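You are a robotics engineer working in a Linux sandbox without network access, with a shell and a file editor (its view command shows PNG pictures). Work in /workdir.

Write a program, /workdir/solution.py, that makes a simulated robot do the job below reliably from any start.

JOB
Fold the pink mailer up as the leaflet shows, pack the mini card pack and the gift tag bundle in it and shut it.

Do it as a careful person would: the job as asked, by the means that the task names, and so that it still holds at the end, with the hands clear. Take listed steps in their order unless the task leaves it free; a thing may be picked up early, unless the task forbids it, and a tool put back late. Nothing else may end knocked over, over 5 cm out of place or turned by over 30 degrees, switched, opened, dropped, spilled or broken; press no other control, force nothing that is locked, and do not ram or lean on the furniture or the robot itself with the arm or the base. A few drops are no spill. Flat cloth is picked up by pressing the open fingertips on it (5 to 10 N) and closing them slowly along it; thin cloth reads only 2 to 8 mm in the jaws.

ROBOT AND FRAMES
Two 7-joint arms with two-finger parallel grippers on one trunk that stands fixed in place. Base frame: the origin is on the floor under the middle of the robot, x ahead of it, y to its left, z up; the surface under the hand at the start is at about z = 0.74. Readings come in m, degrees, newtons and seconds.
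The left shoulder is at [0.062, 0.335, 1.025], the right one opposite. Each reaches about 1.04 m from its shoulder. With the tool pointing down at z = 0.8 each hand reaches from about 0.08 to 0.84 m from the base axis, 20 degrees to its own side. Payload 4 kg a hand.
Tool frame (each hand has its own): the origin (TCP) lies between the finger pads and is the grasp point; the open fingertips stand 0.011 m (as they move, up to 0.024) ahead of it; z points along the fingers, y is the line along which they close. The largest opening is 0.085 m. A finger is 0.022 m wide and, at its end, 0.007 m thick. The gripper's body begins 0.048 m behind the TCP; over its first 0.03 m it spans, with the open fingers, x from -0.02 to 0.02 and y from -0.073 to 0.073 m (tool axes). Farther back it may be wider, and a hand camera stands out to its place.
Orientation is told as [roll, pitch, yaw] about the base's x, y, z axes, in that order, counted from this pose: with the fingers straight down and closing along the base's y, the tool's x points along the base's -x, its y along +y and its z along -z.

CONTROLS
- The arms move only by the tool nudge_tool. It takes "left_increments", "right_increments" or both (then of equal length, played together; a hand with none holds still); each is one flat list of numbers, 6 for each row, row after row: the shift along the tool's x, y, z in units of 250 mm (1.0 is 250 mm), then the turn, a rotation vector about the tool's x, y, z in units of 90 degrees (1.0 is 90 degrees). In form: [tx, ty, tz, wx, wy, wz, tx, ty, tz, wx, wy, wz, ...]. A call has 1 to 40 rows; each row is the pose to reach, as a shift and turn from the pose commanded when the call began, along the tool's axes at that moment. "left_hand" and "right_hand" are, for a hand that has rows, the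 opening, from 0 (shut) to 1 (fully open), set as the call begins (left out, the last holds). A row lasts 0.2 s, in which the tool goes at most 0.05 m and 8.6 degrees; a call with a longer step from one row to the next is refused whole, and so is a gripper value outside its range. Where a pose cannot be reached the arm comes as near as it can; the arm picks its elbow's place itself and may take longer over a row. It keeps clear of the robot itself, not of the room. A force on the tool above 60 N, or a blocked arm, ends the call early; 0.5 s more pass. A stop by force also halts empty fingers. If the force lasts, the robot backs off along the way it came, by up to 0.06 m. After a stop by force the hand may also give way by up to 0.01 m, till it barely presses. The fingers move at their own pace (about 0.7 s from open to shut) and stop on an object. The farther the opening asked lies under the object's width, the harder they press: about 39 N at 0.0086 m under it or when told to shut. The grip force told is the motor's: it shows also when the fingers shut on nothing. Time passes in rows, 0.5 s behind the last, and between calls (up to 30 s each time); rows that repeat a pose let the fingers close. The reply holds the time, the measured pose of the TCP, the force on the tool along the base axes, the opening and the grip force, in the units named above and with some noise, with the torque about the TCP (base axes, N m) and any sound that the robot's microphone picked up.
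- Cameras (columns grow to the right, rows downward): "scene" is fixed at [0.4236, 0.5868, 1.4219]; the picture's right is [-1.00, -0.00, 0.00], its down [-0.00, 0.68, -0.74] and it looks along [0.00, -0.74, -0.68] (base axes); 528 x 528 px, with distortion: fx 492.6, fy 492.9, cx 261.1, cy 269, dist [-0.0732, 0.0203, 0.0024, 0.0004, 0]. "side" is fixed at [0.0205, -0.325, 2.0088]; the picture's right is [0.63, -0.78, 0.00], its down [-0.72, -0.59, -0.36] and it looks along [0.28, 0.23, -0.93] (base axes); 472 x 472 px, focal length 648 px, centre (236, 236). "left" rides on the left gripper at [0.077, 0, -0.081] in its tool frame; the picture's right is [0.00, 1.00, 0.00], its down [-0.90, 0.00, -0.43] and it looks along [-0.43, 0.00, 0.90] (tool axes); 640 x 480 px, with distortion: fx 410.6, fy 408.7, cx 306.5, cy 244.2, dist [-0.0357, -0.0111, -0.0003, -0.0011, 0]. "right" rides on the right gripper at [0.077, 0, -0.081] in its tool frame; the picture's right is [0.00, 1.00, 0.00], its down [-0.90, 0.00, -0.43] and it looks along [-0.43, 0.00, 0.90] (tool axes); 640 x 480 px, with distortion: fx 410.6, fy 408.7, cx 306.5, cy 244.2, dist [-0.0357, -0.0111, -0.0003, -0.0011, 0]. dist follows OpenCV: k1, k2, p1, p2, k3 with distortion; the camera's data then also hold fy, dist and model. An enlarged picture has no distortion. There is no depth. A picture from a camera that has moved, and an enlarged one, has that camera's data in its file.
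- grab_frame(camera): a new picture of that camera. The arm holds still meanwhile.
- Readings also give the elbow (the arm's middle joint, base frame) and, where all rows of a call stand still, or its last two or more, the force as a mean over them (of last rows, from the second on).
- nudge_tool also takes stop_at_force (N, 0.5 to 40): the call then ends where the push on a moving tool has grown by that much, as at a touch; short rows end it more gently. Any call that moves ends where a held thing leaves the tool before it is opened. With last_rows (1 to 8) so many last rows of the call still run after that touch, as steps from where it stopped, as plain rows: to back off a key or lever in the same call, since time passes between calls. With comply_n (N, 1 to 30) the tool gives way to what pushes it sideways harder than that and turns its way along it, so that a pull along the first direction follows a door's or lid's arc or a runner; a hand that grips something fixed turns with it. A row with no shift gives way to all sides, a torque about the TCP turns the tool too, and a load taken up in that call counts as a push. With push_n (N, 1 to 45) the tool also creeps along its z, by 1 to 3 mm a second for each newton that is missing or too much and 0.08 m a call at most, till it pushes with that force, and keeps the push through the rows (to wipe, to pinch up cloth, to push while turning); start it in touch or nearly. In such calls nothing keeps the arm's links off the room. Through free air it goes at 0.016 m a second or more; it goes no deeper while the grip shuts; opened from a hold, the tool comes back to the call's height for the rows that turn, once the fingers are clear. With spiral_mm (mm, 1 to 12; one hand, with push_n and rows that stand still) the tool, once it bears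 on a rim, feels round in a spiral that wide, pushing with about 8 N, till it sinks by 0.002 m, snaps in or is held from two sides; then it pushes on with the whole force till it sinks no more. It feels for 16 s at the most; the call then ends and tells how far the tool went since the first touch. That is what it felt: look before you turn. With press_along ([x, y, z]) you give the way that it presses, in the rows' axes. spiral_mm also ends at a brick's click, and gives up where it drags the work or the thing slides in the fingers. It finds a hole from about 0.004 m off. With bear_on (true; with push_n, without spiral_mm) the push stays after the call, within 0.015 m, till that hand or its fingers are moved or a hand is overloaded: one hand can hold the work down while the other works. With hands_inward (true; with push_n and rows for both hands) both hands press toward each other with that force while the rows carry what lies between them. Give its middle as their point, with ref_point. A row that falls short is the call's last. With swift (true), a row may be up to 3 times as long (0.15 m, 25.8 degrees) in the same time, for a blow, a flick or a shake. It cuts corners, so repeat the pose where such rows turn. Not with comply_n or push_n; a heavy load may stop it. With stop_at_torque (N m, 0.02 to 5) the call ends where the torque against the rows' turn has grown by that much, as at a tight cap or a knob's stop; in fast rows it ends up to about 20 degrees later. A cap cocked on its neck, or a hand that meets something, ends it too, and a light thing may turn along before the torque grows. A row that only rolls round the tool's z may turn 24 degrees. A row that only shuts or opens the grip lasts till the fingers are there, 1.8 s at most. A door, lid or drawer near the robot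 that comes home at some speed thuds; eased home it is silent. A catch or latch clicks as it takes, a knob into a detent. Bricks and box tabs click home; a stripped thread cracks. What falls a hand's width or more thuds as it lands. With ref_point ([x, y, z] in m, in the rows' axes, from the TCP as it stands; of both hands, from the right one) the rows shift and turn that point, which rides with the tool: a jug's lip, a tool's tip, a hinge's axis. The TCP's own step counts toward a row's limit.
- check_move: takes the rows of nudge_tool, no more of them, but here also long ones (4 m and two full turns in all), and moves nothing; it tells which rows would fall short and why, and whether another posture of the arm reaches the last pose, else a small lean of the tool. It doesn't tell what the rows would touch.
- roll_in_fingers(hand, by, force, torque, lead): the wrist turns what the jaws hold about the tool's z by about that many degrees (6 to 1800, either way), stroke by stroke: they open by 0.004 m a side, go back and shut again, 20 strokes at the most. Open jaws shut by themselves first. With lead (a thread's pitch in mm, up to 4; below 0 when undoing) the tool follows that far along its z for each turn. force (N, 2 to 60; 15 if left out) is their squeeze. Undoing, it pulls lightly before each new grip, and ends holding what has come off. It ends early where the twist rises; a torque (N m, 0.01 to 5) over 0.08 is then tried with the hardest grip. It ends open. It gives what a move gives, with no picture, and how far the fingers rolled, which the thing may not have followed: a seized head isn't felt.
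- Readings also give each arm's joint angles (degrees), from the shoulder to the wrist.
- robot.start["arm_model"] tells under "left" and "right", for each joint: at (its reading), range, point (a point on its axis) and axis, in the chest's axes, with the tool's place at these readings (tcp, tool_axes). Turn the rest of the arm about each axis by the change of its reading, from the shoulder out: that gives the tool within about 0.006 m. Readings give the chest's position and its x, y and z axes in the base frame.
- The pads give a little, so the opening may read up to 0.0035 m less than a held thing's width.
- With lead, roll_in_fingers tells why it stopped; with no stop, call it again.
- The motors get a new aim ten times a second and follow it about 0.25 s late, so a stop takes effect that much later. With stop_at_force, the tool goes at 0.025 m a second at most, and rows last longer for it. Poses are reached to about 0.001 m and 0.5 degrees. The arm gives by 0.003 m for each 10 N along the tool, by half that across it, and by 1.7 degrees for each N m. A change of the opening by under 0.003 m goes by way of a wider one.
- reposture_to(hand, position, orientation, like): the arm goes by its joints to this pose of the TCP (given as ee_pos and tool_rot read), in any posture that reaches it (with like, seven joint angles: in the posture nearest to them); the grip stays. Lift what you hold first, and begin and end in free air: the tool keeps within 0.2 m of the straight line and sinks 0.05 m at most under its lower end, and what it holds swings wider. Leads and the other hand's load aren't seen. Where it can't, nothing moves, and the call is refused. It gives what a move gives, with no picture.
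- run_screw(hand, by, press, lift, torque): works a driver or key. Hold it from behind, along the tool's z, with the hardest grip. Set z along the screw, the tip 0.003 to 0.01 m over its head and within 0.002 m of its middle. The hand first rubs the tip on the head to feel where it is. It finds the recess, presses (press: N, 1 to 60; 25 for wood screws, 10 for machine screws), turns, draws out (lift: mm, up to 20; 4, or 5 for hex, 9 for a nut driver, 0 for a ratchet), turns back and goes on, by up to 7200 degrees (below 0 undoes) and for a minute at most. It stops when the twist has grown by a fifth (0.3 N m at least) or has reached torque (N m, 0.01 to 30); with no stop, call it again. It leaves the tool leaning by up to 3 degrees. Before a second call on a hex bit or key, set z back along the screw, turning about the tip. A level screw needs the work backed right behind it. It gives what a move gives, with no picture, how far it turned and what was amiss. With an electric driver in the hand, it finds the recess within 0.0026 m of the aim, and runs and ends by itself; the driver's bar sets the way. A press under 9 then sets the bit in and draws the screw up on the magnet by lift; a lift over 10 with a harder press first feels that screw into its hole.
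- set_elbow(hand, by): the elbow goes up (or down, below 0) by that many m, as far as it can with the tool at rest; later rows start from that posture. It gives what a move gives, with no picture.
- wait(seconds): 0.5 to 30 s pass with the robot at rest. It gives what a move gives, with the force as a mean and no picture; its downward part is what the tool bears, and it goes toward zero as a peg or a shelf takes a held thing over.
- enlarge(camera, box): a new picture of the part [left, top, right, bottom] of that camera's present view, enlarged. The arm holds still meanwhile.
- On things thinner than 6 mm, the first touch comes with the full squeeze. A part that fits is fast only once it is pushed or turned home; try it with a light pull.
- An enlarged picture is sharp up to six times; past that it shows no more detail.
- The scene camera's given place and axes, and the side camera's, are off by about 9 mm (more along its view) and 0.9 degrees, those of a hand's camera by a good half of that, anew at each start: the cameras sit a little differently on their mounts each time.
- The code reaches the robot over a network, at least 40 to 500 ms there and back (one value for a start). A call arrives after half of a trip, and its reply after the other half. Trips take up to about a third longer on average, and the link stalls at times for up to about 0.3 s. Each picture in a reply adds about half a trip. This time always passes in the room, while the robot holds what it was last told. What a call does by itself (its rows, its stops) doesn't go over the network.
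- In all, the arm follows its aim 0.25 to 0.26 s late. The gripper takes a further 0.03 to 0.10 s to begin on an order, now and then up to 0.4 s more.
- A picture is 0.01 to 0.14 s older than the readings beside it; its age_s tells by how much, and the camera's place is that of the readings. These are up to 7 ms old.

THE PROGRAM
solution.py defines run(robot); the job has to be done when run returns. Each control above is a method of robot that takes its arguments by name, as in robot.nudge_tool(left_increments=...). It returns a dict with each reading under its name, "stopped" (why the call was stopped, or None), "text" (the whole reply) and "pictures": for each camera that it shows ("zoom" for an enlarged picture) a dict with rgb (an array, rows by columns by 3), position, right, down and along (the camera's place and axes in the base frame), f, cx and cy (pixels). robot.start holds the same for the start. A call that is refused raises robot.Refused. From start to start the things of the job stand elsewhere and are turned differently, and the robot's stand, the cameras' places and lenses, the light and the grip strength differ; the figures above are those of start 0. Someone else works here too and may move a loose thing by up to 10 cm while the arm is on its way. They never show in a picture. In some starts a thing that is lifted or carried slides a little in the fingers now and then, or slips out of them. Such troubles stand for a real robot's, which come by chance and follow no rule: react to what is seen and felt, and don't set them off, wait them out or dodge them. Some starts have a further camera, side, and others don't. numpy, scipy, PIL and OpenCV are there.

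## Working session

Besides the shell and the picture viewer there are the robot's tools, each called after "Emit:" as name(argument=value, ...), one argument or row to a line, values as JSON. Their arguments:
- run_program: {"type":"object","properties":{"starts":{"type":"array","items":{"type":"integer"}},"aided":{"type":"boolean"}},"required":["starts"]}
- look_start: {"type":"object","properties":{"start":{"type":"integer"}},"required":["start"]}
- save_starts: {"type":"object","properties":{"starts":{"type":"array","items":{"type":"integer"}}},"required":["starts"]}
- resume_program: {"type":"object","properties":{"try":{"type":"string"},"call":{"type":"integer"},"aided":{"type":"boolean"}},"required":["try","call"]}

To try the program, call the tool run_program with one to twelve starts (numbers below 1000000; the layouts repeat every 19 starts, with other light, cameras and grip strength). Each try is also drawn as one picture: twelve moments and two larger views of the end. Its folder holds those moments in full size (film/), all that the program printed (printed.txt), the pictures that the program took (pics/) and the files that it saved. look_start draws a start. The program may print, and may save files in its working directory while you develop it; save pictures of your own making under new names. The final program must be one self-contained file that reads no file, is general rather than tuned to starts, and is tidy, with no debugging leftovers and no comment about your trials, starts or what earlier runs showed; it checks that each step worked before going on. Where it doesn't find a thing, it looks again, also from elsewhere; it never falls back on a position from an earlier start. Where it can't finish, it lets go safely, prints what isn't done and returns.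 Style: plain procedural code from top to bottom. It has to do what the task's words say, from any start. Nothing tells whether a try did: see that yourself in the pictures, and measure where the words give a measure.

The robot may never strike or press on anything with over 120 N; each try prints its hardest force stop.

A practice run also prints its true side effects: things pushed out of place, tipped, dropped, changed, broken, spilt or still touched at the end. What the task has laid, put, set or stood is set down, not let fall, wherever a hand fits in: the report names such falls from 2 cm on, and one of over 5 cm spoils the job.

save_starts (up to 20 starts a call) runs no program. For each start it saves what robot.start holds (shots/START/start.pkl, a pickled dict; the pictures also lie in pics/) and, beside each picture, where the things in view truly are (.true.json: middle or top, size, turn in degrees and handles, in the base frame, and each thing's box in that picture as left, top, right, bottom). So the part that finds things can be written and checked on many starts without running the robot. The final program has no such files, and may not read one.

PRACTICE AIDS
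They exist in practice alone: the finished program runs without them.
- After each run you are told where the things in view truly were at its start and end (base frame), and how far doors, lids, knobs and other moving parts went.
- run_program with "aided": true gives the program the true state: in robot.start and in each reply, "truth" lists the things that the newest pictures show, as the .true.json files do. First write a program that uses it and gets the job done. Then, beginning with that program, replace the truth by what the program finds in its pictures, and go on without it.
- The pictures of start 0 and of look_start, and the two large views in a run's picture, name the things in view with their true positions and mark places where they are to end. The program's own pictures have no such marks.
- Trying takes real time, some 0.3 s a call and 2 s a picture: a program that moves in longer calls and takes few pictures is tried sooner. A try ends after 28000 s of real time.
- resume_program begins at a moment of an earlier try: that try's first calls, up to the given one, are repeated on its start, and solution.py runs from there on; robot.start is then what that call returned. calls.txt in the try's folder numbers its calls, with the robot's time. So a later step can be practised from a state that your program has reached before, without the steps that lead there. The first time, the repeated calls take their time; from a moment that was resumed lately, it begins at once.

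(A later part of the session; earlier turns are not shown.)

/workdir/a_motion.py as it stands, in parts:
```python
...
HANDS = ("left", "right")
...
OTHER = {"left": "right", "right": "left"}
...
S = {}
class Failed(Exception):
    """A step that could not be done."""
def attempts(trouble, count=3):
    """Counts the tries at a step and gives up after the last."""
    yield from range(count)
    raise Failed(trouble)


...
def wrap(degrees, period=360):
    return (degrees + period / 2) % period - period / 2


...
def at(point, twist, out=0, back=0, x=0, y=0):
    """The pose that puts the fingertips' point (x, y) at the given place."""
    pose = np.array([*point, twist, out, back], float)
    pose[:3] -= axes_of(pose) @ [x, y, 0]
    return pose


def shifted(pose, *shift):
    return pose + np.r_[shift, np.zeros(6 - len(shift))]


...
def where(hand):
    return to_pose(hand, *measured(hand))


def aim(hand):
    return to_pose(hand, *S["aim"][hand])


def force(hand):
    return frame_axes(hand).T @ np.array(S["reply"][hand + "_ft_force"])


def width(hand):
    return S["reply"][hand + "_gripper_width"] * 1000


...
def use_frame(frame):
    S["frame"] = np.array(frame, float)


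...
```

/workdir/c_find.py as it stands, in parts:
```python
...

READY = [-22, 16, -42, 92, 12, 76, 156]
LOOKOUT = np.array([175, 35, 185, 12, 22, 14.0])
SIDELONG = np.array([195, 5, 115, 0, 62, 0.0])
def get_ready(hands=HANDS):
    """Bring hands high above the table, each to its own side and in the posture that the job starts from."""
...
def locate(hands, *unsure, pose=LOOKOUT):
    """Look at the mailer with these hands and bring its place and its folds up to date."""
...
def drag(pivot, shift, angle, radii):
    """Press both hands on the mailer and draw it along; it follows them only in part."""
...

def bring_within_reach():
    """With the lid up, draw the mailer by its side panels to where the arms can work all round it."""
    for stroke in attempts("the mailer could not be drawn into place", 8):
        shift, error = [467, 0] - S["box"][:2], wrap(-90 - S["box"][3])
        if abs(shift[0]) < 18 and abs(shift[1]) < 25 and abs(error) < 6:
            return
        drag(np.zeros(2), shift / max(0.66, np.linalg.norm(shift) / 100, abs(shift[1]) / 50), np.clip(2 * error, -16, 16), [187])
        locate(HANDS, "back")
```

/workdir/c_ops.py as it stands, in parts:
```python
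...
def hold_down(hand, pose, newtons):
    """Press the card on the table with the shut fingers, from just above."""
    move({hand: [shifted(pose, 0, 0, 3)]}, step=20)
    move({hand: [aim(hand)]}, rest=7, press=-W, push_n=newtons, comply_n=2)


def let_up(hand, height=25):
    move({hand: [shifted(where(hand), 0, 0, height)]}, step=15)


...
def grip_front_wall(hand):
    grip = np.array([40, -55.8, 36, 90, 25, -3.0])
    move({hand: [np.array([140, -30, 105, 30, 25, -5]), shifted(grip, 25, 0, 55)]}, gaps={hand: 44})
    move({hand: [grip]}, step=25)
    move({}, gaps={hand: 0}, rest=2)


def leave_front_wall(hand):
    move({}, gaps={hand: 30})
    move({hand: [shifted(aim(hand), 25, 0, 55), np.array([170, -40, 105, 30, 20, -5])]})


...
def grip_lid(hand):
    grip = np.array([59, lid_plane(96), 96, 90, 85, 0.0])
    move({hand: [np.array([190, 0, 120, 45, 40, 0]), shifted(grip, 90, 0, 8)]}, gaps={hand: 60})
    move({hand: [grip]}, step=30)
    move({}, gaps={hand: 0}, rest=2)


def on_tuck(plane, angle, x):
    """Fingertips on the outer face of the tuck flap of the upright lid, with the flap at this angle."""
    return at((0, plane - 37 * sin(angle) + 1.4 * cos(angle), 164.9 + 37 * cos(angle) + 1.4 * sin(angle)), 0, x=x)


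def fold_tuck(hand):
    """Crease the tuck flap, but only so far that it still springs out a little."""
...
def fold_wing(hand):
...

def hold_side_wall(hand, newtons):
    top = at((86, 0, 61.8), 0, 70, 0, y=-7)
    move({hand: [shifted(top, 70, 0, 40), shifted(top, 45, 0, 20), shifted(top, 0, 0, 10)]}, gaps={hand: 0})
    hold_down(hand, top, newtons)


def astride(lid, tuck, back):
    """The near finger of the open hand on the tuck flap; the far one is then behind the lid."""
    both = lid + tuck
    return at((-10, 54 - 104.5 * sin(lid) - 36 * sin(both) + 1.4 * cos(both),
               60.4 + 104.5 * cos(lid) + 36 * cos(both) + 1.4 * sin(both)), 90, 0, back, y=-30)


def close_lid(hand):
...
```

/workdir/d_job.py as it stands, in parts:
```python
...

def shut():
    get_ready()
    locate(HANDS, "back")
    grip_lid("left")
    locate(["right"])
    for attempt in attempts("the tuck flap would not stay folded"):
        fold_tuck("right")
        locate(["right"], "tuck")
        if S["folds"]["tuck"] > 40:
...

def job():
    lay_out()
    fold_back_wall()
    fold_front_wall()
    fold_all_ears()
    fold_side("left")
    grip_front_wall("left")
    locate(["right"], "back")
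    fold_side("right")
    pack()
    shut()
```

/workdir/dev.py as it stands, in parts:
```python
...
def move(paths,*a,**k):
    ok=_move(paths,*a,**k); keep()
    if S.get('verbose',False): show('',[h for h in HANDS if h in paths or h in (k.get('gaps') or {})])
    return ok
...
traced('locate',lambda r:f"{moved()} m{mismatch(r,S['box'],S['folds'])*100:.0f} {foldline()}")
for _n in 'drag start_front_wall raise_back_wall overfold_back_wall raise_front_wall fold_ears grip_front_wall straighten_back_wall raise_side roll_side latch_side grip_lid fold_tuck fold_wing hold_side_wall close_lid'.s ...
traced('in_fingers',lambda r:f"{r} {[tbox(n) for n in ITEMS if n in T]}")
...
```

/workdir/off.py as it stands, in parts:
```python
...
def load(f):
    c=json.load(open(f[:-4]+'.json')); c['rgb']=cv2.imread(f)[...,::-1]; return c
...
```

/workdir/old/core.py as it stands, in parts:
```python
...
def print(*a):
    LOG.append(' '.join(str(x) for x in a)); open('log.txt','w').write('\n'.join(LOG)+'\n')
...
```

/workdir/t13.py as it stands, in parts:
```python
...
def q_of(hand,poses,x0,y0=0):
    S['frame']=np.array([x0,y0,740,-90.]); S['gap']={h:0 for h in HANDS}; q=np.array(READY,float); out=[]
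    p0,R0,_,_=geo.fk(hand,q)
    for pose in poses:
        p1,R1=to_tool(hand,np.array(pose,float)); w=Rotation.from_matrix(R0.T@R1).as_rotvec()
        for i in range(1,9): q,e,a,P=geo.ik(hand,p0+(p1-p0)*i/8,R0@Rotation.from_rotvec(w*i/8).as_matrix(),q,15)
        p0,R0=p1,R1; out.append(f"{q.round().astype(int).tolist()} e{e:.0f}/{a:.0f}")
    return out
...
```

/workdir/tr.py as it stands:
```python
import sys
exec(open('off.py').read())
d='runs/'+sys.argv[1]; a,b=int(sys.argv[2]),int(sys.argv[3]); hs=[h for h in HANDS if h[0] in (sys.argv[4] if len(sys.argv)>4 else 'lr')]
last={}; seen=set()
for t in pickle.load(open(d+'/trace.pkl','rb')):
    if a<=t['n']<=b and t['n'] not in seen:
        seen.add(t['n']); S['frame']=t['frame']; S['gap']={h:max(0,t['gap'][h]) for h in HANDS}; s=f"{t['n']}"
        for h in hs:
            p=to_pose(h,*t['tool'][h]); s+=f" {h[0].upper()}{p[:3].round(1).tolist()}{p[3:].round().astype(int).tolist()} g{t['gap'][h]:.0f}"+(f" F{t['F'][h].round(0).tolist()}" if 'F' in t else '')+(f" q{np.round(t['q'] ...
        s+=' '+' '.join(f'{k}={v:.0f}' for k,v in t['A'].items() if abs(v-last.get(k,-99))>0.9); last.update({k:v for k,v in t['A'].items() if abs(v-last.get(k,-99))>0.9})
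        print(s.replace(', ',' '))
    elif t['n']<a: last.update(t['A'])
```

```bash
cd /workdir && ls runs/052_start3 runs/052_start3/pics runs/052_start3/film; cat runs/052_start3/log.txt; python3 tr.py 052_start3 266 300 lr; cat runs/052_start3/calls.txt | sed -n 1,5p
```

```text
runs/052_start3:
calls.txt
film
film.png
kept.pkl
log.txt
pics
printed.txt
solution.py
trace.pkl

runs/052_start3/film:
00_0s.png
01_26s.png
02_61s.png
03_86s.png
04_110s.png
05_161s.png
06_199s.png
07_289s.png
08_359s.png
09_443s.png
10_616s.png
11_621s.png

runs/052_start3/pics:
315_left.json
315_left.png
316_right.json
316_right.png
321_right.json
321_right.png
328_right.json
328_right.png
335_right.json
335_right.png
342_right.json
342_right.png
348_right.json
348_right.png
355_left.json
355_left.png
362_left.json
362_left.png
375_left.json
375_left.png
376_right.json
376_right.png
377_scene.json
377_scene.png
>@271 box[447 1 -89] err[-0.9 1.7 -0.3] m4 F=87 B=86 Li=88 Lo=90 Ri=88/86 Ro=89 | grli.l >@276 box[448 1 -90] err[-0.7 1.7 0.0] m3 lid=5 | fotu.r >@282 box[449 0 -90] err[-1.2 1.6 -0.2] m4 B=89/85 lid=-1/5 tuck=52 | hosiwa.l >@289 box[449 0 -89] err[-0.4 1.6 -0.0] m5 B=85 | fowi.r >@295 box[413 -4 -108] err[-0.1 1.3 0.4] m7 lid=-1/1 Ro=86 tuck=38/50 Rw=7/3 |  ! 297 ['right hand out of reach approached as far as the arm can: row 10 (row 10: joint 4 at its end (1 is at the shoulder); short by 0.006 m and 3.0 degrees)'] |  ! 299 ['right hand out of reach approached as far as the arm can: row 1 (row 1: joint 4 at its end (1 is at the shoulder); short by 0.017 m and 8.0 degrees)'] | fowi.r >@301 box[386 9 -127] err[-1.2 0.9 -3.4] m4 F=84/87 lid=2 tuck=27/50 Rw=90/3 |  ! 304 ['right hand out of reach approached as far as the arm can: row 4 (row 4: joint 4 at its end (1 is at the shoulder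); short by 0.02 m and 7.0 degrees)'] |  ! 305 ['right hand out of reach approached as far as the arm can: row 1 (row 1: joint 4 at its end (1 is at the shoulder); short by 0.016 m and 4.0 degrees)'] |  ! 306 ['right hand out of reach approached as far as the arm can: row 1 (row 1: joint 4 at its end (1 is at the shoulder); short by 0.0 m and 0.0 degrees)'] | hosiwa.r >@308 box[388 9 -124] m9 F=87 Ro=89 tuck=27/50 Rw=90/3 |  ! 309 ['left hand out of reach approached as far as the arm can: row 8 (row 8: joint 6 7 at its end (1 is at the shoulder); short by 0.007 m and 1.0 degrees)'] |  ! 310 ['the left upper arm leant on something up to 27 N' 'stopped in row 14 (left hand): the arm was blocked (upper arm on something outside); the commanded pose is now the measured one'] |  ! 311 ['the left upper arm leant on something up to 8 N'] |  ! 312 ['the left upper arm leant on something up to 42 N' 'stopped in row 2 (left hand): the arm was blocked (upper arm on something outside); the commanded pose is now the measured one'] |  ! 313 ['the left upper arm leant on something up to 5 N'] | fowi.l >@314 box[352 18 -108] err[-3.9 3.1 0.2] m7 F=91 B=75/85 lid=14/1 Lo=102 tuck=39/50 Rw=102/3 Lw=92/1 |  ! 321 ['stopped in row 4 (left hand): the held thing left the tool; the commanded pose is now the measured one'] |  ! 324 ['right hand out of reach approached as far as the arm can: row 3 (row 3: joint 4 at its end (1 is at the shoulder); short by 0.004 m and 1.0 degrees)'] |  ! 325 ['right hand out of reach approached as far as the arm can: row 1 (row 1: joint 4 at its end (1 is at the shoulder); short by 0.005 m and 2.0 degrees)'] | clli.l >@327 box[294 50 -116] err[-5.4 5.2 -0.1] m10 F=91/84 B=69/91 lid=48/16 Lo=102/90 tuck=48/53 Rw=102/3 Lw=92/1 | FAILED the lid did not stay shut | 328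  STATE F=84 B=91 lid=16 tuck=53 Lfe=89 Lbe=90 Lo=90 Lt=90 Li=90 Lw=1 Rt=93 Rw=3 | box [2.0 7.0 1.0] yaw -115.0 tilt 0
267 L[229.9 429.9 289.7][0 0 0] g85 F[-0.0 -0.0 1.0] R[259.1 453.9 241.1][19 0 0] g85 F[0.0 -0.0 0.0] lid=0 tuck=0 Lfe=89 Lo=90 Lt=91 Lw=1 Rfe=89 Rbe=89 Ro=90 Rt=93 Ri=86 Rw=3
268 L[230.1 429.8 289.5][0 0 0] g85 F[1.0 -0.0 -0.0] R[229.6 430.1 290.3][0 0 0] g85 F[-0.0 -0.0 0.0] Li=89
269 L[175.4 35.3 184.7][12 22 14] g85 F[-1.0 0.0 -0.0] R[174.9 34.7 184.6][12 22 14] g85 F[1.0 -0.0 -0.0] Lbe=89
270 L[175.4 35.3 184.7][12 22 14] g85 F[-1.0 0.0 -0.0] R[174.9 34.7 184.6][12 22 14] g85 F[1.0 -0.0 -0.0] 
271 L[175.4 35.3 184.7][12 22 14] g85 F[-1.0 0.0 -0.0] R[174.9 34.7 184.6][12 22 14] g85 F[1.0 -0.0 -0.0] 
272 L[149.8 62.9 105.4][90 85 0] g60 F[1.0 -0.0 0.0] R[174.7 35.8 184.6][12 22 14] g85 F[0.0 -0.0 0.0] B=85
273 L[59.2 62.7 96.9][90 85 0] g60 F[-0.0 -0.0 -0.0] R[174.9 35.8 184.6][12 22 14] g85 F[0.0 1.0 -0.0] F=87
274 L[59.2 62.5 96.7][90 85 0] g3 F[1.0 -1.0 1.0] R[174.8 35.8 184.6][12 22 14] g85 F[0.0 0.0 0.0] lid=5
275 L[59.2 62.6 96.7][90 85 0] g3 F[0.0 -0.0 -1.0] R[175.0 34.9 184.5][12 22 14] g85 F[-0.0 0.0 -1.0] 
276 L[59.2 62.6 96.7][90 85 0] g3 F[0.0 -0.0 -1.0] R[175.0 34.9 184.5][12 22 14] g85 F[-0.0 0.0 -1.0] 
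277 L[60.0 60.5 96.8][91 85 -1] g3 F[-0.0 1.0 -0.0] R[0.3 89.9 202.6][0 0 0] g0 F[-0.0 -1.0 0.0] 
278 L[59.4 59.3 97.0][90 85 0] g3 F[-1.0 -3.0 0.0] R[-1.1 13.3 158.5][0 0 0] g0 F[0.0 0.0 4.0] lid=6 tuck=102
279 L[60.3 60.7 97.0][91 85 -1] g3 F[0.0 0.0 0.0] R[-0.3 44.3 205.1][0 0 0] g0 F[0.0 -0.0 -0.0] lid=5 tuck=51
280 L[60.1 60.4 97.2][91 85 -1] g3 F[0.0 0.0 0.0] R[170.5 0.5 215.2][0 20 0] g0 F[-0.0 -0.0 -0.0] Lw=0
281 L[60.1 60.4 97.1][91 85 -1] g3 F[0.0 -1.0 -0.0] R[175.5 35.1 185.2][12 22 14] g85 F[0.0 0.0 0.0] 
282 L[60.1 60.4 97.1][91 85 -1] g3 F[0.0 -1.0 -0.0] R[175.5 35.1 185.2][12 22 14] g85 F[0.0 0.0 0.0] 
283 L[60.6 60.4 97.1][90 85 0] g40 F[1.0 -0.0 -1.0] R[175.2 33.4 185.0][12 22 14] g85 F[-0.0 -0.0 0.0] lid=1
284 L[170.7 11.1 111.6][30 70 0] g40 F[-0.0 0.0 -0.0] R[175.1 33.4 185.0][12 22 14] g85 F[0.0 1.0 0.0] 
285 L[83.9 1.2 78.8][0 70 0] g0 F[0.0 0.0 1.0] R[175.2 33.5 185.0][12 22 14] g85 F[-1.0 -1.0 0.0] 
286 L[84.1 0.9 71.9][0 70 0] g0 F[0.0 0.0 -0.0] R[175.2 33.5 185.0][12 22 14] g85 F[0.0 1.0 -1.0] 
287 L[83.9 0.8 63.6][0 74 0] g0 F[3.0 -2.0 26.0] R[175.2 33.1 185.2][12 22 14] g85 F[-0.0 1.0 -1.0] Lo=90
288 L[84.0 0.8 63.6][0 73 0] g0 F[2.0 -2.0 26.0] R[175.3 34.8 184.7][12 22 14] g85 F[1.0 -1.0 0.0] 
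289 L[84.0 0.8 63.6][0 73 0] g0 F[2.0 -2.0 26.0] R[175.3 34.8 184.7][12 22 14] g85 F[1.0 -1.0 0.0] 
290 L[83.8 1.4 50.4][0 72 0] g0 F[0.0 1.0 0.0] R[100.6 90.2 118.9][0 72 10] g0 F[0.0 0.0 -1.0] Lo=90
291 L[83.8 1.3 50.5][0 72 0] g0 F[0.0 0.0 -0.0] R[45.0 44.0 120.8][0 72 -18] g0 F[0.0 0.0 0.0] 
292 L[83.7 1.3 50.5][0 72 0] g0 F[-0.0 -0.0 -0.0] R[45.2 44.1 120.9][0 72 -18] g0 F[0.0 1.0 -0.0] 
293 L[83.8 1.3 50.5][0 72 0] g0 F[-0.0 -0.0 -0.0] R[190.4 10.0 160.4][5 45 5] g0 F[-0.0 0.0 0.0] 
294 L[83.9 1.4 50.5][0 72 0] g0 F[-0.0 1.0 -1.0] R[175.4 34.0 185.3][12 22 14] g85 F[1.0 0.0 -1.0] 
295 L[83.9 1.4 50.5][0 72 0] g0 F[-0.0 1.0 -1.0] R[175.4 34.0 185.3][12 22 14] g85 F[1.0 0.0 -1.0] 
296 L[94.6 7.2 50.5][18 68 -23] g0 F[-1.0 0.0 0.0] R[100.6 91.6 119.1][0 72 10] g0 F[-1.0 0.0 -0.0] 
297 L[94.6 7.1 50.5][18 68 -23] g0 F[1.0 -0.0 0.0] R[70.6 30.9 119.9][0 72 -9] g0 F[0.0 0.0 1.0] 
298 L[94.4 7.1 50.5][18 68 -23] g0 F[0.0 -0.0 1.0] R[70.6 31.0 120.1][0 72 -9] g0 F[1.0 -0.0 -1.0] 
299 L[94.4 7.1 50.5][18 68 -23] g0 F[-0.0 0.0 -0.0] R[69.7 31.3 119.9][0 72 -9] g0 F[-0.0 0.0 0.0] 
300 L[94.5 7.1 50.5][18 68 -23] g0 F[-0.0 1.0 1.0] R[175.7 34.4 185.7][12 22 14] g85 F[-0.0 -0.0 0.0] 
1 2.1 s reposture_to
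2 4.2 s reposture_to
3 5.7 s nudge_tool
4 5.8 s grab_frame
5 6.2 s grab_frame
```

```bash
cd /workdir && cat > t16.py <<'E'
import sys,pickle
import numpy as np
np.set_printoptions(suppress=True,linewidth=200)
d='runs/'+sys.argv[1]; a,b=int(sys.argv[2]),int(sys.argv[3]); seen=set()
for t in pickle.load(open(d+'/trace.pkl','rb')):
    if a<=t['n']<=b and t['n'] not in seen:
        seen.add(t['n']); m=t['T'].get('pink mailer'); f=t['T'].get('front wall') or t['T'].get('back wall')
        print(t['n'], m and (m['centre'],m['yaw'],m['tilt']), f and (f['pivot'],))
E
python3 t16.py 052_start3 284 296; sed -n 284,296p runs/052_start3/calls.txt; cat runs/052_start3/printed.txt | tail; cat off.py; cat geo.py | head -80
```

```text
284 ([0.449, -0.001, 0.741], -89.0, 0) None
285 ([0.449, -0.001, 0.741], -89.0, 0) ([0.395, -0.002, 0.741],)
286 ([0.449, -0.001, 0.741], -89.0, 0) ([0.395, -0.002, 0.741],)
287 ([0.449, -0.001, 0.741], -89.0, 0) ([0.395, -0.002, 0.741],)
288 ([0.449, -0.001, 0.741], -89.0, 0) ([0.395, -0.002, 0.741],)
289 ([0.449, -0.001, 0.741], -89.0, 0) ([0.395, -0.002, 0.741],)
290 ([0.449, -0.008, 0.741], -89.0, 0) ([0.395, -0.009, 0.741],)
291 ([0.415, -0.005, 0.741], -107.0, 0) ([0.466, -0.021, 0.741],)
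292 ([0.415, -0.005, 0.741], -107.0, 0) ([0.466, -0.021, 0.741],)
293 ([0.413, -0.005, 0.741], -108.0, 0) ([0.362, 0.012, 0.741],)
294 ([0.413, -0.005, 0.741], -108.0, 0) ([0.362, 0.012, 0.741],)
295 ([0.413, -0.005, 0.741], -108.0, 0) ([0.362, 0.012, 0.741],)
296 ([0.413, -0.005, 0.741], -108.0, 0) ([0.362, 0.012, 0.741],)
284 534.4 s nudge_tool
285 536.5 s nudge_tool
286 537.5 s nudge_tool
287 539.8 s nudge_tool
288 541.0 s nudge_tool
289 541.2 s grab_frame
290 544.4 s nudge_tool
291 547.8 s nudge_tool
292 551.5 s wait
293 554.3 s nudge_tool
294 556.0 s nudge_tool
295 556.2 s grab_frame
296 560.2 s nudge_tool
# offline helpers: exec the program parts, rebuild views from a run's folder
import glob,json,pickle,time
exec(''.join(open(f).read() for f in sorted(glob.glob('/workdir/[a-d]_*.py'))))
np.set_printoptions(suppress=True,linewidth=200,precision=2)
def load(f):
    c=json.load(open(f[:-4]+'.json')); c['rgb']=cv2.imread(f)[...,::-1]; return c
def setup(t):
    S['reply']={}
    for h in HANDS:
        p,R=t['tool'][h]; S['reply'][h+'_ee_pos']=p/1000; S['reply'][h+'_tool_rot']=Rotation.from_matrix(R@np.diag([-1,1,-1])).as_euler('xyz',degrees=True); S['reply'][h+'_gripper_width']=t['gap'][h]/1000
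def views_of(d,only=None):
    tr={t['n']:t for t in pickle.load(open(d+'/trace.pkl','rb'))}; out={}
    ns=[int(l.split()[0]) for l in open(d+'/calls.txt') if 'grab_frame' in l or 'enlarge' in l]
    fs=[f for f in sorted(glob.glob(d+'/pics/*.png'),key=lambda f:int(f.split('/')[-1].split('_')[0])) if '/000_' not in f]
    for n,f in zip(ns[::-1],fs[::-1]):
        h=f.split('/')[-1][:-4].split('_')[1]
        if h in HANDS and n in tr and (only is None or n in only):
            setup(tr[n])
            if tr[n].get('mount'): S['mount']=dict(tr[n]['mount'])
            out[n]=make_view(h,load(f),hand_parts(h)[:2]+hand_parts(OTHER[h])); out[n]['t']=tr[n]
    return dict(sorted(out.items()))
def draw(view,box,folds,edges=True,skip=()):
    im=view['rgb'][...,::-1].clip(0,255).astype('u1').copy(); im[~view['seen']]=im[~view['seen']]//2+np.uint8([60,0,0])
    P=panels(box,folds)
    for p in P.values(): cv2.polylines(im,[(project(view,corners(p))*16).astype('i4')],True,(0,255,255),1,cv2.LINE_AA,4)
    if edges:
        for e in zip(*find_edges(view,P,3)): cv2.circle(im,tuple((e[2]*16).astype(int).tolist()),20,(255,0,0),-1,cv2.LINE_AA,4)
    return im
def tile(ims,n=3,f='v/a.png',s=1):
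    ims=[cv2.resize(i,None,fx=s,fy=s,interpolation=cv2.INTER_AREA) for i in ims]; ims=ims+[ims[0]*0]*(-len(ims)%n); cv2.imwrite(f,np.vstack([np.hstack(ims[i:i+n]) for i in range(0,len(ims),n)]))
def truebox(K):
    P={'right inner wall':(183.1,0),'left inner wall':(-183.1,0),'right outer wall':(118,0),'left outer wall':(-118,0),'right wall top':(151,0),'left wall top':(-151,0),'back wall':(0,83.5),'lid':(0,165.4),'tuck flap':(0,243.6),'left back ear':(-108.6,82.1),'right back ear':(108.6,82.1),'pink mailer':(0,0),'left lid wing':(-98.6,166),'right lid wing':(98.6,166)}
    a=np.array([P[k] for k in P if k in K])@[1,1j]; b=np.array([K[k]['centre'][:2] for k in P if k in K])@[1000,1000j]
    e=((b-b.mean())*np.conj(a-a.mean())).sum(); e/=abs(e); o=b.mean()-e*a.mean(); return np.array([o.real,o.imag,740,np.degrees(np.angle(e))])

S['packed']=[]; S['locked']=[]
N={'F':'front','B':'back','lid':'lid','tuck':'tuck'}
for s_ in HANDS:
    for a_,b_ in(('fe','front ear'),('be','back ear'),('o','outer'),('t','top'),('i','inner'),('w','wing')): N[s_[0].upper()+a_]=s_+' '+b_
SHORT={v:k for k,v in N.items()}
def truefolds(d,n):
    A={}
    for t in pickle.load(open(d+'/trace.pkl','rb')):
        if t['n']<=n: A.update(t['A'])
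    return {N[k]:v for k,v in A.items()}
import numpy as np, cv2, pickle, functools
from scipy.spatial import cKDTree, ConvexHull
from scipy.spatial.transform import Rotation as Rot
U,V,W=np.eye(3)
def rot(axis,deg):
    a=np.array(axis,float); return Rot.from_rotvec(a/np.linalg.norm(a)*np.radians(deg)).as_matrix()
def tip_ahead(gap): return np.sqrt(57.5**2-(gap/2-5.7)**2)-33.2
def prism(poly,x0,x1,d=2.5):
    poly=np.array(poly,float); E=[]
    for a,b in zip(poly,np.roll(poly,-1,0)):
        n=int(np.linalg.norm(b-a)/d)+1; E+=[a+(b-a)*i/n for i in range(n)]
    E=np.array(E); xs=np.linspace(x0,x1,int((x1-x0)/d)+2)
    P=[np.c_[np.full(len(E),x),E] for x in xs]
    lo,hi=poly.min(0),poly.max(0); g=np.array([(y,h) for y in np.arange(lo[0],hi[0],d*1.5) for h in np.arange(lo[1],hi[1],d*1.5)])
    g=g[[cv2.pointPolygonTest(poly.astype('f4'),(float(a),float(b)),False)>0 for a,b in g]]
    if len(g): P+=[np.c_[np.full(len(g),x),g] for x in (x0,x1)]
    return np.vstack(P)
def link(a,b,r=6):
    c=np.array([(np.cos(t),np.sin(t)) for t in np.arange(0,6.28,0.785)])*r; p=np.vstack([c+a,c+b]); return p[ConvexHull(p).vertices]
def cyl(r,h0,h1,d=7):
    t=np.arange(0,6.283,d/r); return np.vstack([np.c_[r*np.cos(t),r*np.sin(t),np.full(len(t),h)] for h in np.linspace(h0,h1,int((h1-h0)/d)+2)])
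@functools.lru_cache(200)
def cloud(gap):
    """parts, in tool axes from the fingertip centre"""
    g=gap/2; t=tip_ahead(gap); out={}
    k=np.array([np.interp(gap,[0,42,85],[55,62,64]),np.interp(gap,[0,42,85],[66,78,92])+t])
    for s,n in((1,'+'),(-1,'-')):
        m=np.array([1,s,1])
        out['pad'+n]=np.vstack([prism([(g,0),(g+7,0),(g+7,38),(g,38)],-11,11,1.5),prism([(g+7,6.5),(g+13,6.5),(g+13,38),(g+7,38)],-8,8,2)])*m
        out['link'+n]=np.vstack([prism([(g,38),(g+14,38),(g+28,45),(g+20,53),(g,48)],-13.5,13.5),prism(link((g+7,45),(12.7,82+t)),-19.5,19.5,3),prism(link((g+25,50),k),-13.5,13.5,3)])*m
    out['palm']=prism([(-22,50+t),(22,50+t),(42,85+t),(37,100+t),(-37,100+t),(-42,85+t)],-16,16,4)
    out['body']=np.vstack([cyl(37.5,100+t,145+t),cyl(25,100+t,101+t),cyl(46,146+t,300+t,12)])
    out['block']=prism([(-18,84+t),(18,84+t),(18,126+t),(-18,126+t)],-55,-31,4)
    c=prism([(-21,-13),(21,-13),(21,13),(-21,13)],-13,13,4)@rot(V,25.5).T+[83,0,100+t]
    out['cam']=np.vstack([c,np.linspace([37,0,128+t],[72,0,110+t],10),prism([(-46,150+t),(46,150+t),(46,185+t),(-46,185+t)],40,75,8)])
    return {n:p*[1,1,-1] for n,p in out.items()}
def hand_pts(p,R,gap): return {n:q@R.T+p for n,q in cloud(round(float(gap))).items()}
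EAR=[(0,3),(46,3),(50,6),(50,41),(25,55.2),(0,57)]
WING=[(0,2.8),(10.8,4.6),(22.8,11.7),(35.6,24.6),(50,46.6),(50,80.6),(0,98.4)]
def rect(a,b,c,d): return [(a,c),(b,c),(b,d),(a,d)]
def panels(A):
    """name -> (origin, axes (columns: x, y, inner normal), polygon)"""
    a=lambda n:A.get(n,0); P={}
    P['base']=(np.array([0,0,1.4]),np.eye(3),rect(-88.3,88.3,-54,54))
    def child(name,par,o,out,poly):
        po,pR,_=P[par]; out=np.array([*out,0.]); ax=np.cross(out,W); t=np.radians(a(name))
        x=out*np.cos(t)+W*np.sin(t); n=W*np.cos(t)-out*np.sin(t); y=np.abs(ax)
        P[name]=(po+pR@np.array([*o,0.]),pR@np.array([x,y,n]).T,poly)
    child('F','base',(0,-54),(0,-1),rect(0,59,-85,85)); child('B','base',(0,54),(0,1),rect(0,59,-85,85))
    child('lid','B',(59,0),(1,0),rect(0,104.5,-77,77))
    child('tuck','lid',(104.5,0),(1,0),[(0,-72.5),(37,-72.5),(46.6,-66.2),(53,-56.4),(53,56.4),(46.6,66.2),(37,72.5),(0,72.5)])
    for s,S in((1,'R'),(-1,'L')):
        child(S+'fe','F',(0,85*s),(0,s),EAR); child(S+'be','B',(0,85*s),(0,s),EAR); child(S+'w','lid',(0,77*s),(0,s),WING)
        child(S+'o','base',(88.3*s,0),(s,0),rect(0,59.1,-55.3,55.3)); child(S+'t',S+'o',(59.1,0),(1,0),rect(0,6.6,-51.6,51.6))
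        child(S+'i',S+'t',(6.6,0),(1,0),[(0,-51.6),(57.3,-48.3),(57.3,48.3),(0,51.6)])
    return P
def pdist(Q,pan):
    o,R,poly=pan; q=(Q-o)@R; poly=np.array(poly,float); e=np.roll(poly,-1,0)-poly
    d=q[:,None,:2]-poly; t=np.clip((d*e).sum(-1)/(e*e).sum(-1),0,1); edge=np.linalg.norm(d-t[...,None]*e,axis=-1).min(1)
    cr=e[:,0]*d[...,1]-e[:,1]*d[...,0]; inside=(cr>=0).all(1)|(cr<=0).all(1)
    dz=np.abs(q[:,2])-1.4
    return np.where(inside,np.maximum(dz,-edge),np.hypot(edge,np.maximum(dz,0)))
def clear(H,A,lim=8,skip=()):
    """H: {'left':(p,R,gap)}; lists the near pairs"""
    P=panels(A); out=[]; C={h:hand_pts(*x) for h,x in H.items()}
    for h,parts in C.items():
        for n,Q in parts.items():
            if Q[:,2].min()<lim: out.append((Q[:,2].min(),h[0]+':'+n,'table'))
            for m,pan in P.items():
                if m in skip: continue
                near=Q[np.abs((Q-pan[0])@pan[1][:,2])<lim+2]
                if len(near):
                    d=pdist(near,pan).min()
                    if d<lim: out.append((d,h[0]+':'+n,m))
    if len(C)==2:
        a,b=C.values(); names=[n for n in b for _ in b[n]]; T=cKDTree(np.vstack(list(b.values()))); best=(1e9,)
        for n,Q in a.items():
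            d,i=T.query(Q,distance_upper_bound=60); j=d.argmin()
            if d[j]<min(best[0],60): best=(d[j],'hands '+n,names[i[j]])
        if best[0]<30: out.append(best)
```

```bash
cd /workdir && cat t13.py; sed -n 80,120p geo.py; cat chk.py | head -40
```

```text
exec(open('off.py').read())
import geo
print(np.array(geo.ARM['left']['range']).tolist())
def q_of(hand,poses,x0,y0=0):
    S['frame']=np.array([x0,y0,740,-90.]); S['gap']={h:0 for h in HANDS}; q=np.array(READY,float); out=[]
    p0,R0,_,_=geo.fk(hand,q)
    for pose in poses:
        p1,R1=to_tool(hand,np.array(pose,float)); w=Rotation.from_matrix(R0.T@R1).as_rotvec()
        for i in range(1,9): q,e,a,P=geo.ik(hand,p0+(p1-p0)*i/8,R0@Rotation.from_rotvec(w*i/8).as_matrix(),q,15)
        p0,R0=p1,R1; out.append(f"{q.round().astype(int).tolist()} e{e:.0f}/{a:.0f}")
    return out
if __name__=='__main__':
  for x0 in (337,370,450):
    for pose in ((-25,35,3,0,30,0),(-25,35,3,0,22,12),(-25,35,3,0,15,20),(-25,35,3,20,15,20),(-25,35,3,0,0,25)):
        print(x0,pose,q_of('left',[LOOKOUT,pose],x0)[-1])
    print('right',q_of('right',[LOOKOUT,(28,-124,0,0,0,6)],x0)[-1])
        if best[0]<30: out.append(best)
    return ' '.join(f'{a}/{b}={d:.1f}' for d,a,b in sorted(out))
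def draw(H,A,az=-60,el=25,S=1.1,size=(440,400),c=(0,10,90)):
    d=-np.array([np.cos(np.radians(el))*np.cos(np.radians(az)),np.cos(np.radians(el))*np.sin(np.radians(az)),np.sin(np.radians(el))]); r=np.array([-np.sin(np.radians(az)),np.cos(np.radians(az)),0]); dn=np.cross(d,r)
    pts=[];col=[]
    for m,(o,R,poly) in panels(A).items():
        q=prism(poly,0,0.01,0.55); q=q[q[:,0]==0]; Q=o+q[:,1:]@R[:,:2].T; poly=np.array(poly,'f4')
        e=np.array([abs(cv2.pointPolygonTest(poly,(float(a),float(b)),True))<0.8 for a,b in q[:,1:]])
        pts.append(Q); col.append(np.where(e[:,None],[60,20,90],np.array([190,150,240])*(0.65+0.35*abs(R[:,2]@[0.3,0.5,0.8]))))
    for h,x in H.items():
        for n,Q in hand_pts(*x).items():
            for k in((0,0),(1,0),(0,1),(1,1)): pts.append(Q+r*k[0]/S+dn*k[1]/S); col.append(np.tile((200,90,0) if h=='left' else (0,110,0) ,(len(Q),1))*(0.4 if 'pad' in n else 1))
    Q=np.vstack(pts)-c; col=np.vstack(col); o=np.argsort(-Q@d); x=(Q@r*S+size[0]/2).astype(int)[o]; y=(Q@dn*S+size[1]/2).astype(int)[o]; k=(x>=0)&(x<size[0])&(y>=0)&(y<size[1])
    im=np.full((size[1],size[0],3),255,'u1'); im[y[k],x[k]]=col[o][k]; return im
S5=pickle.load(open('/workdir/shots/5/start.pkl','rb')); ARM=S5['arm_model']
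def fk(h,q):
    m=ARM[h]; R=np.eye(3); t=np.zeros(3); P=[];Ax=[]
    for i in range(7):
        p=R@np.array(m['point'][i])+t; a=R@np.array(m['axis'][i]); a/=np.linalg.norm(a); P.append(p);Ax.append(a)
        r=Rot.from_rotvec(a*np.radians(q[i]-m['at'][i])).as_matrix(); R=r@R; t=r@(t-p)+p
    return (R@np.array(m['tcp'])+t+[0,0,1.025])*1000,R@np.array(m['tool_axes']).T,(np.array(P)+[0,0,1.025])*1000,np.array(Ax)
def ik(h,p,R,q,it=40):
    q=np.array(q,float); rg=np.array(ARM[h]['range'])
    for k in range(it):
        t,Rt,P,Ax=fk(h,q); e=np.r_[(p-t)/300,Rot.from_matrix(R@Rt.T).as_rotvec()]
        J=np.r_[np.cross(Ax,t-P).T/300,Ax.T]; Ji=np.linalg.solve(J.T@J+1e-4*np.eye(7),J.T)
        push=np.clip(25-(q-rg[:,0]),0,None)-np.clip(25-(rg[:,1]-q),0,None)
        dq=np.degrees(Ji@e)+(np.eye(7)-Ji@J)@push*0.15; q=np.clip(q+dq*min(1,15/np.abs(dq).max()),rg[:,0],rg[:,1])
        if np.abs(dq).max()<0.02: break
    t,Rt,P,_=fk(h,q); return q,np.linalg.norm(p-t),np.degrees(Rot.from_matrix(R@Rt.T).magnitude()),P
def track(h,poses,x0=450,y0=0,q=None):
    """follows poses (tip,R,gap) in the box frame from the start posture"""
    B=rot(W,-90); q=np.array(ARM[h]['at']) if q is None else q; rg=np.array(ARM[h]['range']); out=[]
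    for p,R,gap in poses:
        p1=B@(np.array(p,float)-R[:,2]*tip_ahead(gap))+[x0,y0,740]; R1=B@R; p0,R0,_,_=fk(h,q); w=Rot.from_matrix(R0.T@R1).as_rotvec(); n=int(max(np.linalg.norm(w)/0.2,np.linalg.norm(p1-p0)/60))+1
        for i in range(1,n+1): q,e,a,P=ik(h,p0+(p1-p0)*i/n,R0@Rot.from_rotvec(w*i/n).as_matrix(),q,12 if i<n else 40)
        m=np.minimum(q-rg[:,0],rg[:,1]-q); out.append(f"q{np.round(q).astype(int).tolist()} margin j{m.argmin()+1} {m.min():.0f} err {e:.0f}/{a:.0f} elbow {P[3].round().astype(int).tolist()} wrist {P[5].round().astype(int).tolist()}".replace(', ',' '))
    return out,q
def hand(cam,lean=0,toward=0):
    x=np.array([np.cos(np.radians(cam)),np.sin(np.radians(cam)),0]); z=-W; t=np.radians(toward)
    return rot([-np.sin(t),np.cos(t),0],lean)@np.array([x,np.cross(z,x),z]).T
from geo import *
import a_motion as M
from a_motion import at,shifted,sin,cos
def tool(h,pose):
    m=np.diag([M.SIDE[h],1,1.]); return m@np.array(pose[:3],float),m@M.axes_of(np.array(pose,float))@np.diag([1,M.SIDE[h],1.])
def check(seq,lim=7,pic=(),x0s=(340,460),views=((-60,25),)):
    """seq: list of (right pose, gap, left pose, gap, angles)"""
    ims=[]; Hs=[]
    for r,rg,l,lg,A in seq:
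        Hs.append({h:(*tool(h,p),g) for h,p,g in(('right',r,rg),('left',l,lg)) if p is not None})
    ikr={}
    for h,k in(('right',0),('left',2)):
        idx=[i for i,H in enumerate(Hs) if h in H]
        if not idx: continue
        tw=seq[idx[0]][k][3]; pre=[(*tool(h,[120,30,170,t,0,0]),0) for t in np.linspace(0,tw,4)]
        for x0 in x0s:
            o,_=track(h,pre+[Hs[i][h] for i in idx],x0)
            for i,l in zip(idx,o[4:]):
                w=l.split('margin ')[1].split()
                if int(w[1])<12 or w[3]!='0/0': ikr.setdefault(i,[]).append(f'{h[0]}@{x0}:{w[0]} {w[1]} {w[3]}')
    for i,(H,x) in enumerate(zip(Hs,seq)):
        print(i,clear(H,x[4],lim),'|',*ikr.get(i,[]))
        if i in pic: ims+=[draw(H,x[4],*v) for v in views]
    if ims:
        while len(ims)%4 and len(ims)>4: ims.append(ims[0]*0)
        cv2.imwrite('v/a.png',np.vstack([np.hstack(ims[i:i+4]) for i in range(0,len(ims),4)]))
```

```bash
cd /workdir && cat > t17.py <<'E'
exec(open('t13.py').read().split("if __name__")[0])
for hand in HANDS:
  for x0 in (440,455,470,490):
    for pose in (at((84,0,61.8),90,78,0,x=-11),at((84,0,61.8),90,68,0,x=-11),at((86, 0, 61.8), 0, 70, 0, y=-7)):
        print(hand,x0,pose.round().tolist(),q_of(hand,[LOOKOUT,(190,0,120,45,40,0),pose],x0)[-1])
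E
python3 t17.py
```

```text
[[-175.0, 175.0], [-126.0, 126.0], [-175.0, 175.0], [2.0, 145.0], [-175.0, 175.0], [-117.0, 117.0], [-175.0, 175.0]]
left 440 [82.0, -0.0, 73.0, 90.0, 78.0, 0.0] [-47, 84, -51, 112, -36, 33, 146] e0/0
left 440 [80.0, -0.0, 72.0, 90.0, 68.0, 0.0] [-43, 75, -51, 116, -37, 26, 141] e0/0
left 440 [84.0, 0.0, 68.0, 0.0, 70.0, 0.0] [-55, 102, -79, 115, 47, 31, 155] e0/0
left 455 [82.0, -0.0, 73.0, 90.0, 78.0, 0.0] [-45, 84, -51, 109, -35, 35, 145] e0/0
left 455 [80.0, -0.0, 72.0, 90.0, 68.0, 0.0] [-42, 75, -51, 113, -36, 28, 139] e0/0
left 455 [84.0, 0.0, 68.0, 0.0, 70.0, 0.0] [-54, 103, -80, 112, 46, 33, 155] e0/0
left 470 [82.0, -0.0, 73.0, 90.0, 78.0, 0.0] [-44, 84, -51, 107, -35, 37, 143] e0/0
left 470 [80.0, -0.0, 72.0, 90.0, 68.0, 0.0] [-41, 74, -50, 110, -36, 31, 138] e0/0
left 470 [84.0, 0.0, 68.0, 0.0, 70.0, 0.0] [-52, 103, -82, 109, 46, 35, 156] e0/0
left 490 [82.0, -0.0, 73.0, 90.0, 78.0, 0.0] [-42, 83, -50, 103, -35, 39, 141] e0/0
left 490 [80.0, -0.0, 72.0, 90.0, 68.0, 0.0] [-39, 74, -50, 106, -35, 33, 136] e0/0
left 490 [84.0, 0.0, 68.0, 0.0, 70.0, 0.0] [-51, 104, -84, 105, 45, 38, 157] e0/0
right 440 [82.0, -0.0, 73.0, 90.0, 78.0, 0.0] [-47, 84, -51, 112, -36, 33, 146] e0/0
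right 440 [80.0, -0.0, 72.0, 90.0, 68.0, 0.0] [-43, 75, -51, 116, -37, 26, 141] e0/0
right 440 [84.0, 0.0, 68.0, 0.0, 70.0, 0.0] [-55, 102, -79, 115, 47, 31, 155] e0/0
right 455 [82.0, -0.0, 73.0, 90.0, 78.0, 0.0] [-45, 84, -51, 109, -35, 35, 145] e0/0
right 455 [80.0, -0.0, 72.0, 90.0, 68.0, 0.0] [-42, 75, -51, 113, -36, 29, 139] e0/0
right 455 [84.0, 0.0, 68.0, 0.0, 70.0, 0.0] [-54, 103, -80, 112, 46, 33, 155] e0/0
right 470 [82.0, -0.0, 73.0, 90.0, 78.0, 0.0] [-44, 84, -51, 107, -35, 37, 143] e0/0
right 470 [80.0, -0.0, 72.0, 90.0, 68.0, 0.0] [-41, 74, -50, 110, -36, 31, 138] e0/0
right 470 [84.0, 0.0, 68.0, 0.0, 70.0, 0.0] [-52, 103, -82, 109, 46, 36, 156] e0/0
right 490 [82.0, -0.0, 73.0, 90.0, 78.0, 0.0] [-42, 83, -50, 103, -35, 39, 141] e0/0
right 490 [80.0, -0.0, 72.0, 90.0, 68.0, 0.0] [-39, 74, -50, 106, -35, 33, 136] e0/0
right 490 [84.0, 0.0, 68.0, 0.0, 70.0, 0.0] [-51, 104, -84, 105, 45, 38, 157] e0/0
```

```bash
cd /workdir && cp c_ops.py old/c_ops_0650.py && cp d_job.py old/d_job_0650.py && python3 - <<'E'
import re
s=open('c_ops.py').read()
a=s.index('def hold_side_wall'); b=s.index('def astride')
s=s[:a]+'''def hold_side_wall(hand):
    top = at((84, 0, 61.8), 90, 78, 0, x=-11)
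    move({hand: [(190, 0, 120, 45, 40, 0), shifted(top, 60, 0, 25), shifted(top, 0, 0, 12)]}, gaps={hand: 0})
    hold_down(hand, top, 28)


def leave_side_wall(hand):
    let_up(hand, 15)
    move({hand: [shifted(aim(hand), 70, 0, 15), (190, 0, 130, 45, 40, 0)]})


'''+s[b:]
s=s.replace('''def on_tuck(plane''','''def leave_lid(hand):
    move({}, gaps={hand: 40})
    move({hand: [shifted(aim(hand), 100, 0, 10), (190, 0, 120, 45, 40, 0)]})


def on_tuck(plane''')
open('c_ops.py','w').write(s)
s=open('d_job.py').read()
a=s.index('def shut()'); b=s.index('def job()')
s=s[:a]+'''def fetch_box():
    """Find the box and, if it has shifted, draw it back by its front wall."""
    for attempt in attempts("the box could not be brought within reach"):
        get_ready()
        locate(HANDS, "back")
        if within_reach():
            return
        hand = "left" if S["box"][1] > 0 else "right"
        grip_front_wall(hand)
        grip = aim(hand)
        S["box"] = np.array([WORK_X, 0, S["box"][2], -90])
        use_frame(S["box"])
        move({hand: [grip]}, step=10)
        leave_front_wall(hand)


def bears_down(hand):
    return force(hand)[2] > 10


def steady_box(hand):
    """See to it that this hand holds the box down by its side wall, and look at it with the other."""
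    for attempt in attempts("the box could not be held down"):
        if attempt or not within_reach():
            leave_side_wall(hand)
            fetch_box()
        if not bears_down(hand):
            hold_side_wall(hand)
        locate([OTHER[hand]], "lid")
        if bears_down(hand) and abs(where(hand)[0] - 82) < 6:
            return


def fold_tuck_flap():
    for attempt in attempts("the tuck flap would not stay folded"):
        fetch_box()
        grip_lid("left")
        locate(["right"])
        if 1 < width("left") < 6:
            fold_tuck("right")
        leave_lid("left")
        locate(HANDS, "lid", "tuck")
        if S["folds"]["tuck"] > 40:
            break


def fold_lid_wing(hand):
    for attempt in attempts("the %s wing would not stay folded" % hand):
        steady_box(OTHER[hand])
        fold_wing(hand)
        leave_side_wall(OTHER[hand])
        locate(HANDS, "lid", hand + " wing")
        if S["folds"][hand + " wing"] > 82:
            break


def shut():
    fold_tuck_flap()
    fold_lid_wing("right")
    fold_lid_wing("left")
    steady_box("right")
    close_lid("left")
    leave_side_wall("right")
    move({"left": [(190, 0, 160, 20, 30, 0)]})
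    locate(HANDS, "lid", "tuck", pose=SIDELONG)
    if S["folds"]["lid"] + S["folds"]["back"] < 176:
        raise Failed("the lid did not stay shut")
    get_ready()


'''+s[b:]
open('d_job.py','w').write(s)
s=open('c_find.py').read()
a=s.index('def bring_within_reach')
s=s[:a]+'''def within_reach():
    return np.all(np.abs([S["box"][0] - WORK_X, S["box"][1], wrap(S["box"][3] + 90)]) < [18, 25, 6])


def bring_within_reach():
    """With the lid up, draw the mailer by its side panels to where the arms can work all round it."""
    for stroke in attempts("the mailer could not be drawn into place", 8):
        if within_reach():
            return
        shift, error = [WORK_X, 0] - S["box"][:2], wrap(-90 - S["box"][3])
        drag(np.zeros(2), shift / max(0.66, np.linalg.norm(shift) / 100, abs(shift[1]) / 50), np.clip(2 * error, -16, 16), [187])
        locate(HANDS, "back")
'''
s=s.replace("READY = [","WORK_X = 465\nREADY = [")
open('c_find.py','w').write(s)
s=open('dev.py').read()
s=s.replace("hold_side_wall close_lid'","hold_side_wall close_lid fetch_box'")
open('dev.py','w').write(s)
E
sed -i 's/^WORK_X = 465/WORK_X = 467/' c_find.py; ./mk 051_start3 266
```

```text
/workdir/runs/051_start3
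```

Emit:
resume_program(
  try="051_start3",
  call=266,
  aided=true,
)

```text
start 3: the program ran to its end; ended at 698 s after 101 calls; force stops 0; side effects: none; picture: runs/053_start3/film.png
truly, at the start (base frame, m): pink mailer middle [0.478, -0.097, 0.741], turned -58.0 degrees; mini card pack middle [0.358, 0.314, 0.749], turned -133.0 degrees; pink mailer inside top [0.482, -0.095, 0.743], turned -58.0 degrees; gift tag bundle middle [0.46, -0.333, 0.749], turned -111.0 degrees; pink mailer left lid wing middle [0.565, 0.076, 0.741], turned to 0.0 degrees (shut 90.0, open 0.0); pink mailer left back ear middle [0.489, 0.039, 0.741], turned to 0.0 degrees (shut 90.0, open 0.0); pink mailer lid middle [0.618, -0.008, 0.741], turned to -0.0 degrees (shut 90.0, open 0.0); pink mailer back wall middle [0.549, -0.052, 0.741], turned to -0.0 degrees (shut 90.0, open 0.0); pink mailer left outer wall middle [0.415, 0.003, 0.741], turned to -0.0 degrees (shut 90.0, open 0.0); pink mailer left wall top middle [0.397, 0.031, 0.741], turned to 0.0 degrees (shut 90.0, open 0.0); pink mailer left inner wall middle [0.38, 0.058, 0.741], turned to 0.0 degrees (shut 90.0, open 0.0); pink mailer tuck flap middle [0.684, 0.034, 0.741], turned to -0.0 degrees (shut 90.0, open 0.0); pink mailer right front ear middle [0.467, -0.232, 0.741], turned to -0.0 degrees (shut 90.0, open 0.0); pink mailer right outer wall middle [0.542, -0.196, 0.741], turned to -0.0 degrees (shut 90.0, open 0.0); pink mailer right wall top middle [0.559, -0.224, 0.741], turned to 0.0 degrees (shut 90.0, open 0.0); pink mailer right inner wall middle [0.577, -0.251, 0.741], turned to 0.0 degrees (shut 90.0, open 0.0)
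truly, at the end (base frame, m): pink mailer middle [0.474, -0.004, 0.741], turned -92.0 degrees; mini card pack middle [0.474, 0.034, 0.752], turned 179.0 degrees; gift tag bundle middle [0.469, -0.042, 0.752], turned -1.0 degrees; pink mailer right wall top middle [0.471, -0.089, 0.8], turned to 93.4 degrees (shut 90.0, open 0.0); pink mailer left wall top middle [0.478, 0.081, 0.8], turned to 91.4 degrees (shut 90.0, open 0.0); pink mailer right front ear middle [0.439, -0.088, 0.771], turned to 89.6 degrees (shut 90.0, open 0.0); pink mailer right outer wall middle [0.471, -0.092, 0.771], turned to 89.5 degrees (shut 90.0, open 0.0); pink mailer right lid wing middle [0.472, -0.08, 0.777], turned to 92.5 degrees (shut 90.0, open 0.0); pink mailer left front ear middle [0.446, 0.082, 0.771], turned to 89.4 degrees (shut 90.0, open 0.0); pink mailer right inner wall middle [0.471, -0.085, 0.771], turned to 85.8 degrees (shut 90.0, open 0.0); pink mailer left outer wall middle [0.478, 0.085, 0.771], turned to 89.5 degrees (shut 90.0, open 0.0); pink mailer left lid wing middle [0.478, 0.073, 0.777], turned to 89.0 degrees (shut 90.0, open 0.0); pink mailer left inner wall middle [0.477, 0.077, 0.771], turned to 87.9 degrees (shut 90.0, open 0.0); pink mailer lid middle [0.474, -0.004, 0.798], turned to 91.2 degrees (shut 90.0, open 0.0); pink mailer front wall middle [0.419, -0.002, 0.771], turned to 86.9 degrees (shut 90.0, open 0.0); pink mailer tuck flap middle [0.423, -0.002, 0.77], turned to 88.3 degrees (shut 90.0, open 0.0)
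truly, parts that move: pink mailer left lid wing turns from 90 (shut) to 0 (open) degrees: 0 at the start, -0.1 to 152.5 on the way, 89 at the end; pink mailer left back ear turns from 90 (shut) to 0 (open) degrees: 0 at the start, 0 to 90.2 on the way, 89.5 at the end; pink mailer lid turns from 90 (shut) to 0 (open) degrees: -0 at the start, -6.3 to 91.3 on the way, 91.2 at the end; pink mailer back wall turns from 90 (shut) to 0 (open) degrees: -0 at the start, -0 to 91.3 on the way, 91.3 at the end; pink mailer left outer wall turns from 90 (shut) to 0 (open) degrees: -0 at the start, -0 to 90.4 on the way, 89.5 at the end; pink mailer left wall top turns from 90 (shut) to 0 (open) degrees: 0 at the start, 0 to 92.8 on the way, 91.4 at the end; pink mailer left inner wall turns from 90 (shut) to 0 (open) degrees: 0 at the start, 0 to 88.8 on the way, 87.9 at the end; pink mailer tuck flap turns from 90 (shut) to 0 (open) degrees: -0 at the start, -0 to 111 on the way, 88.3 at the end
```

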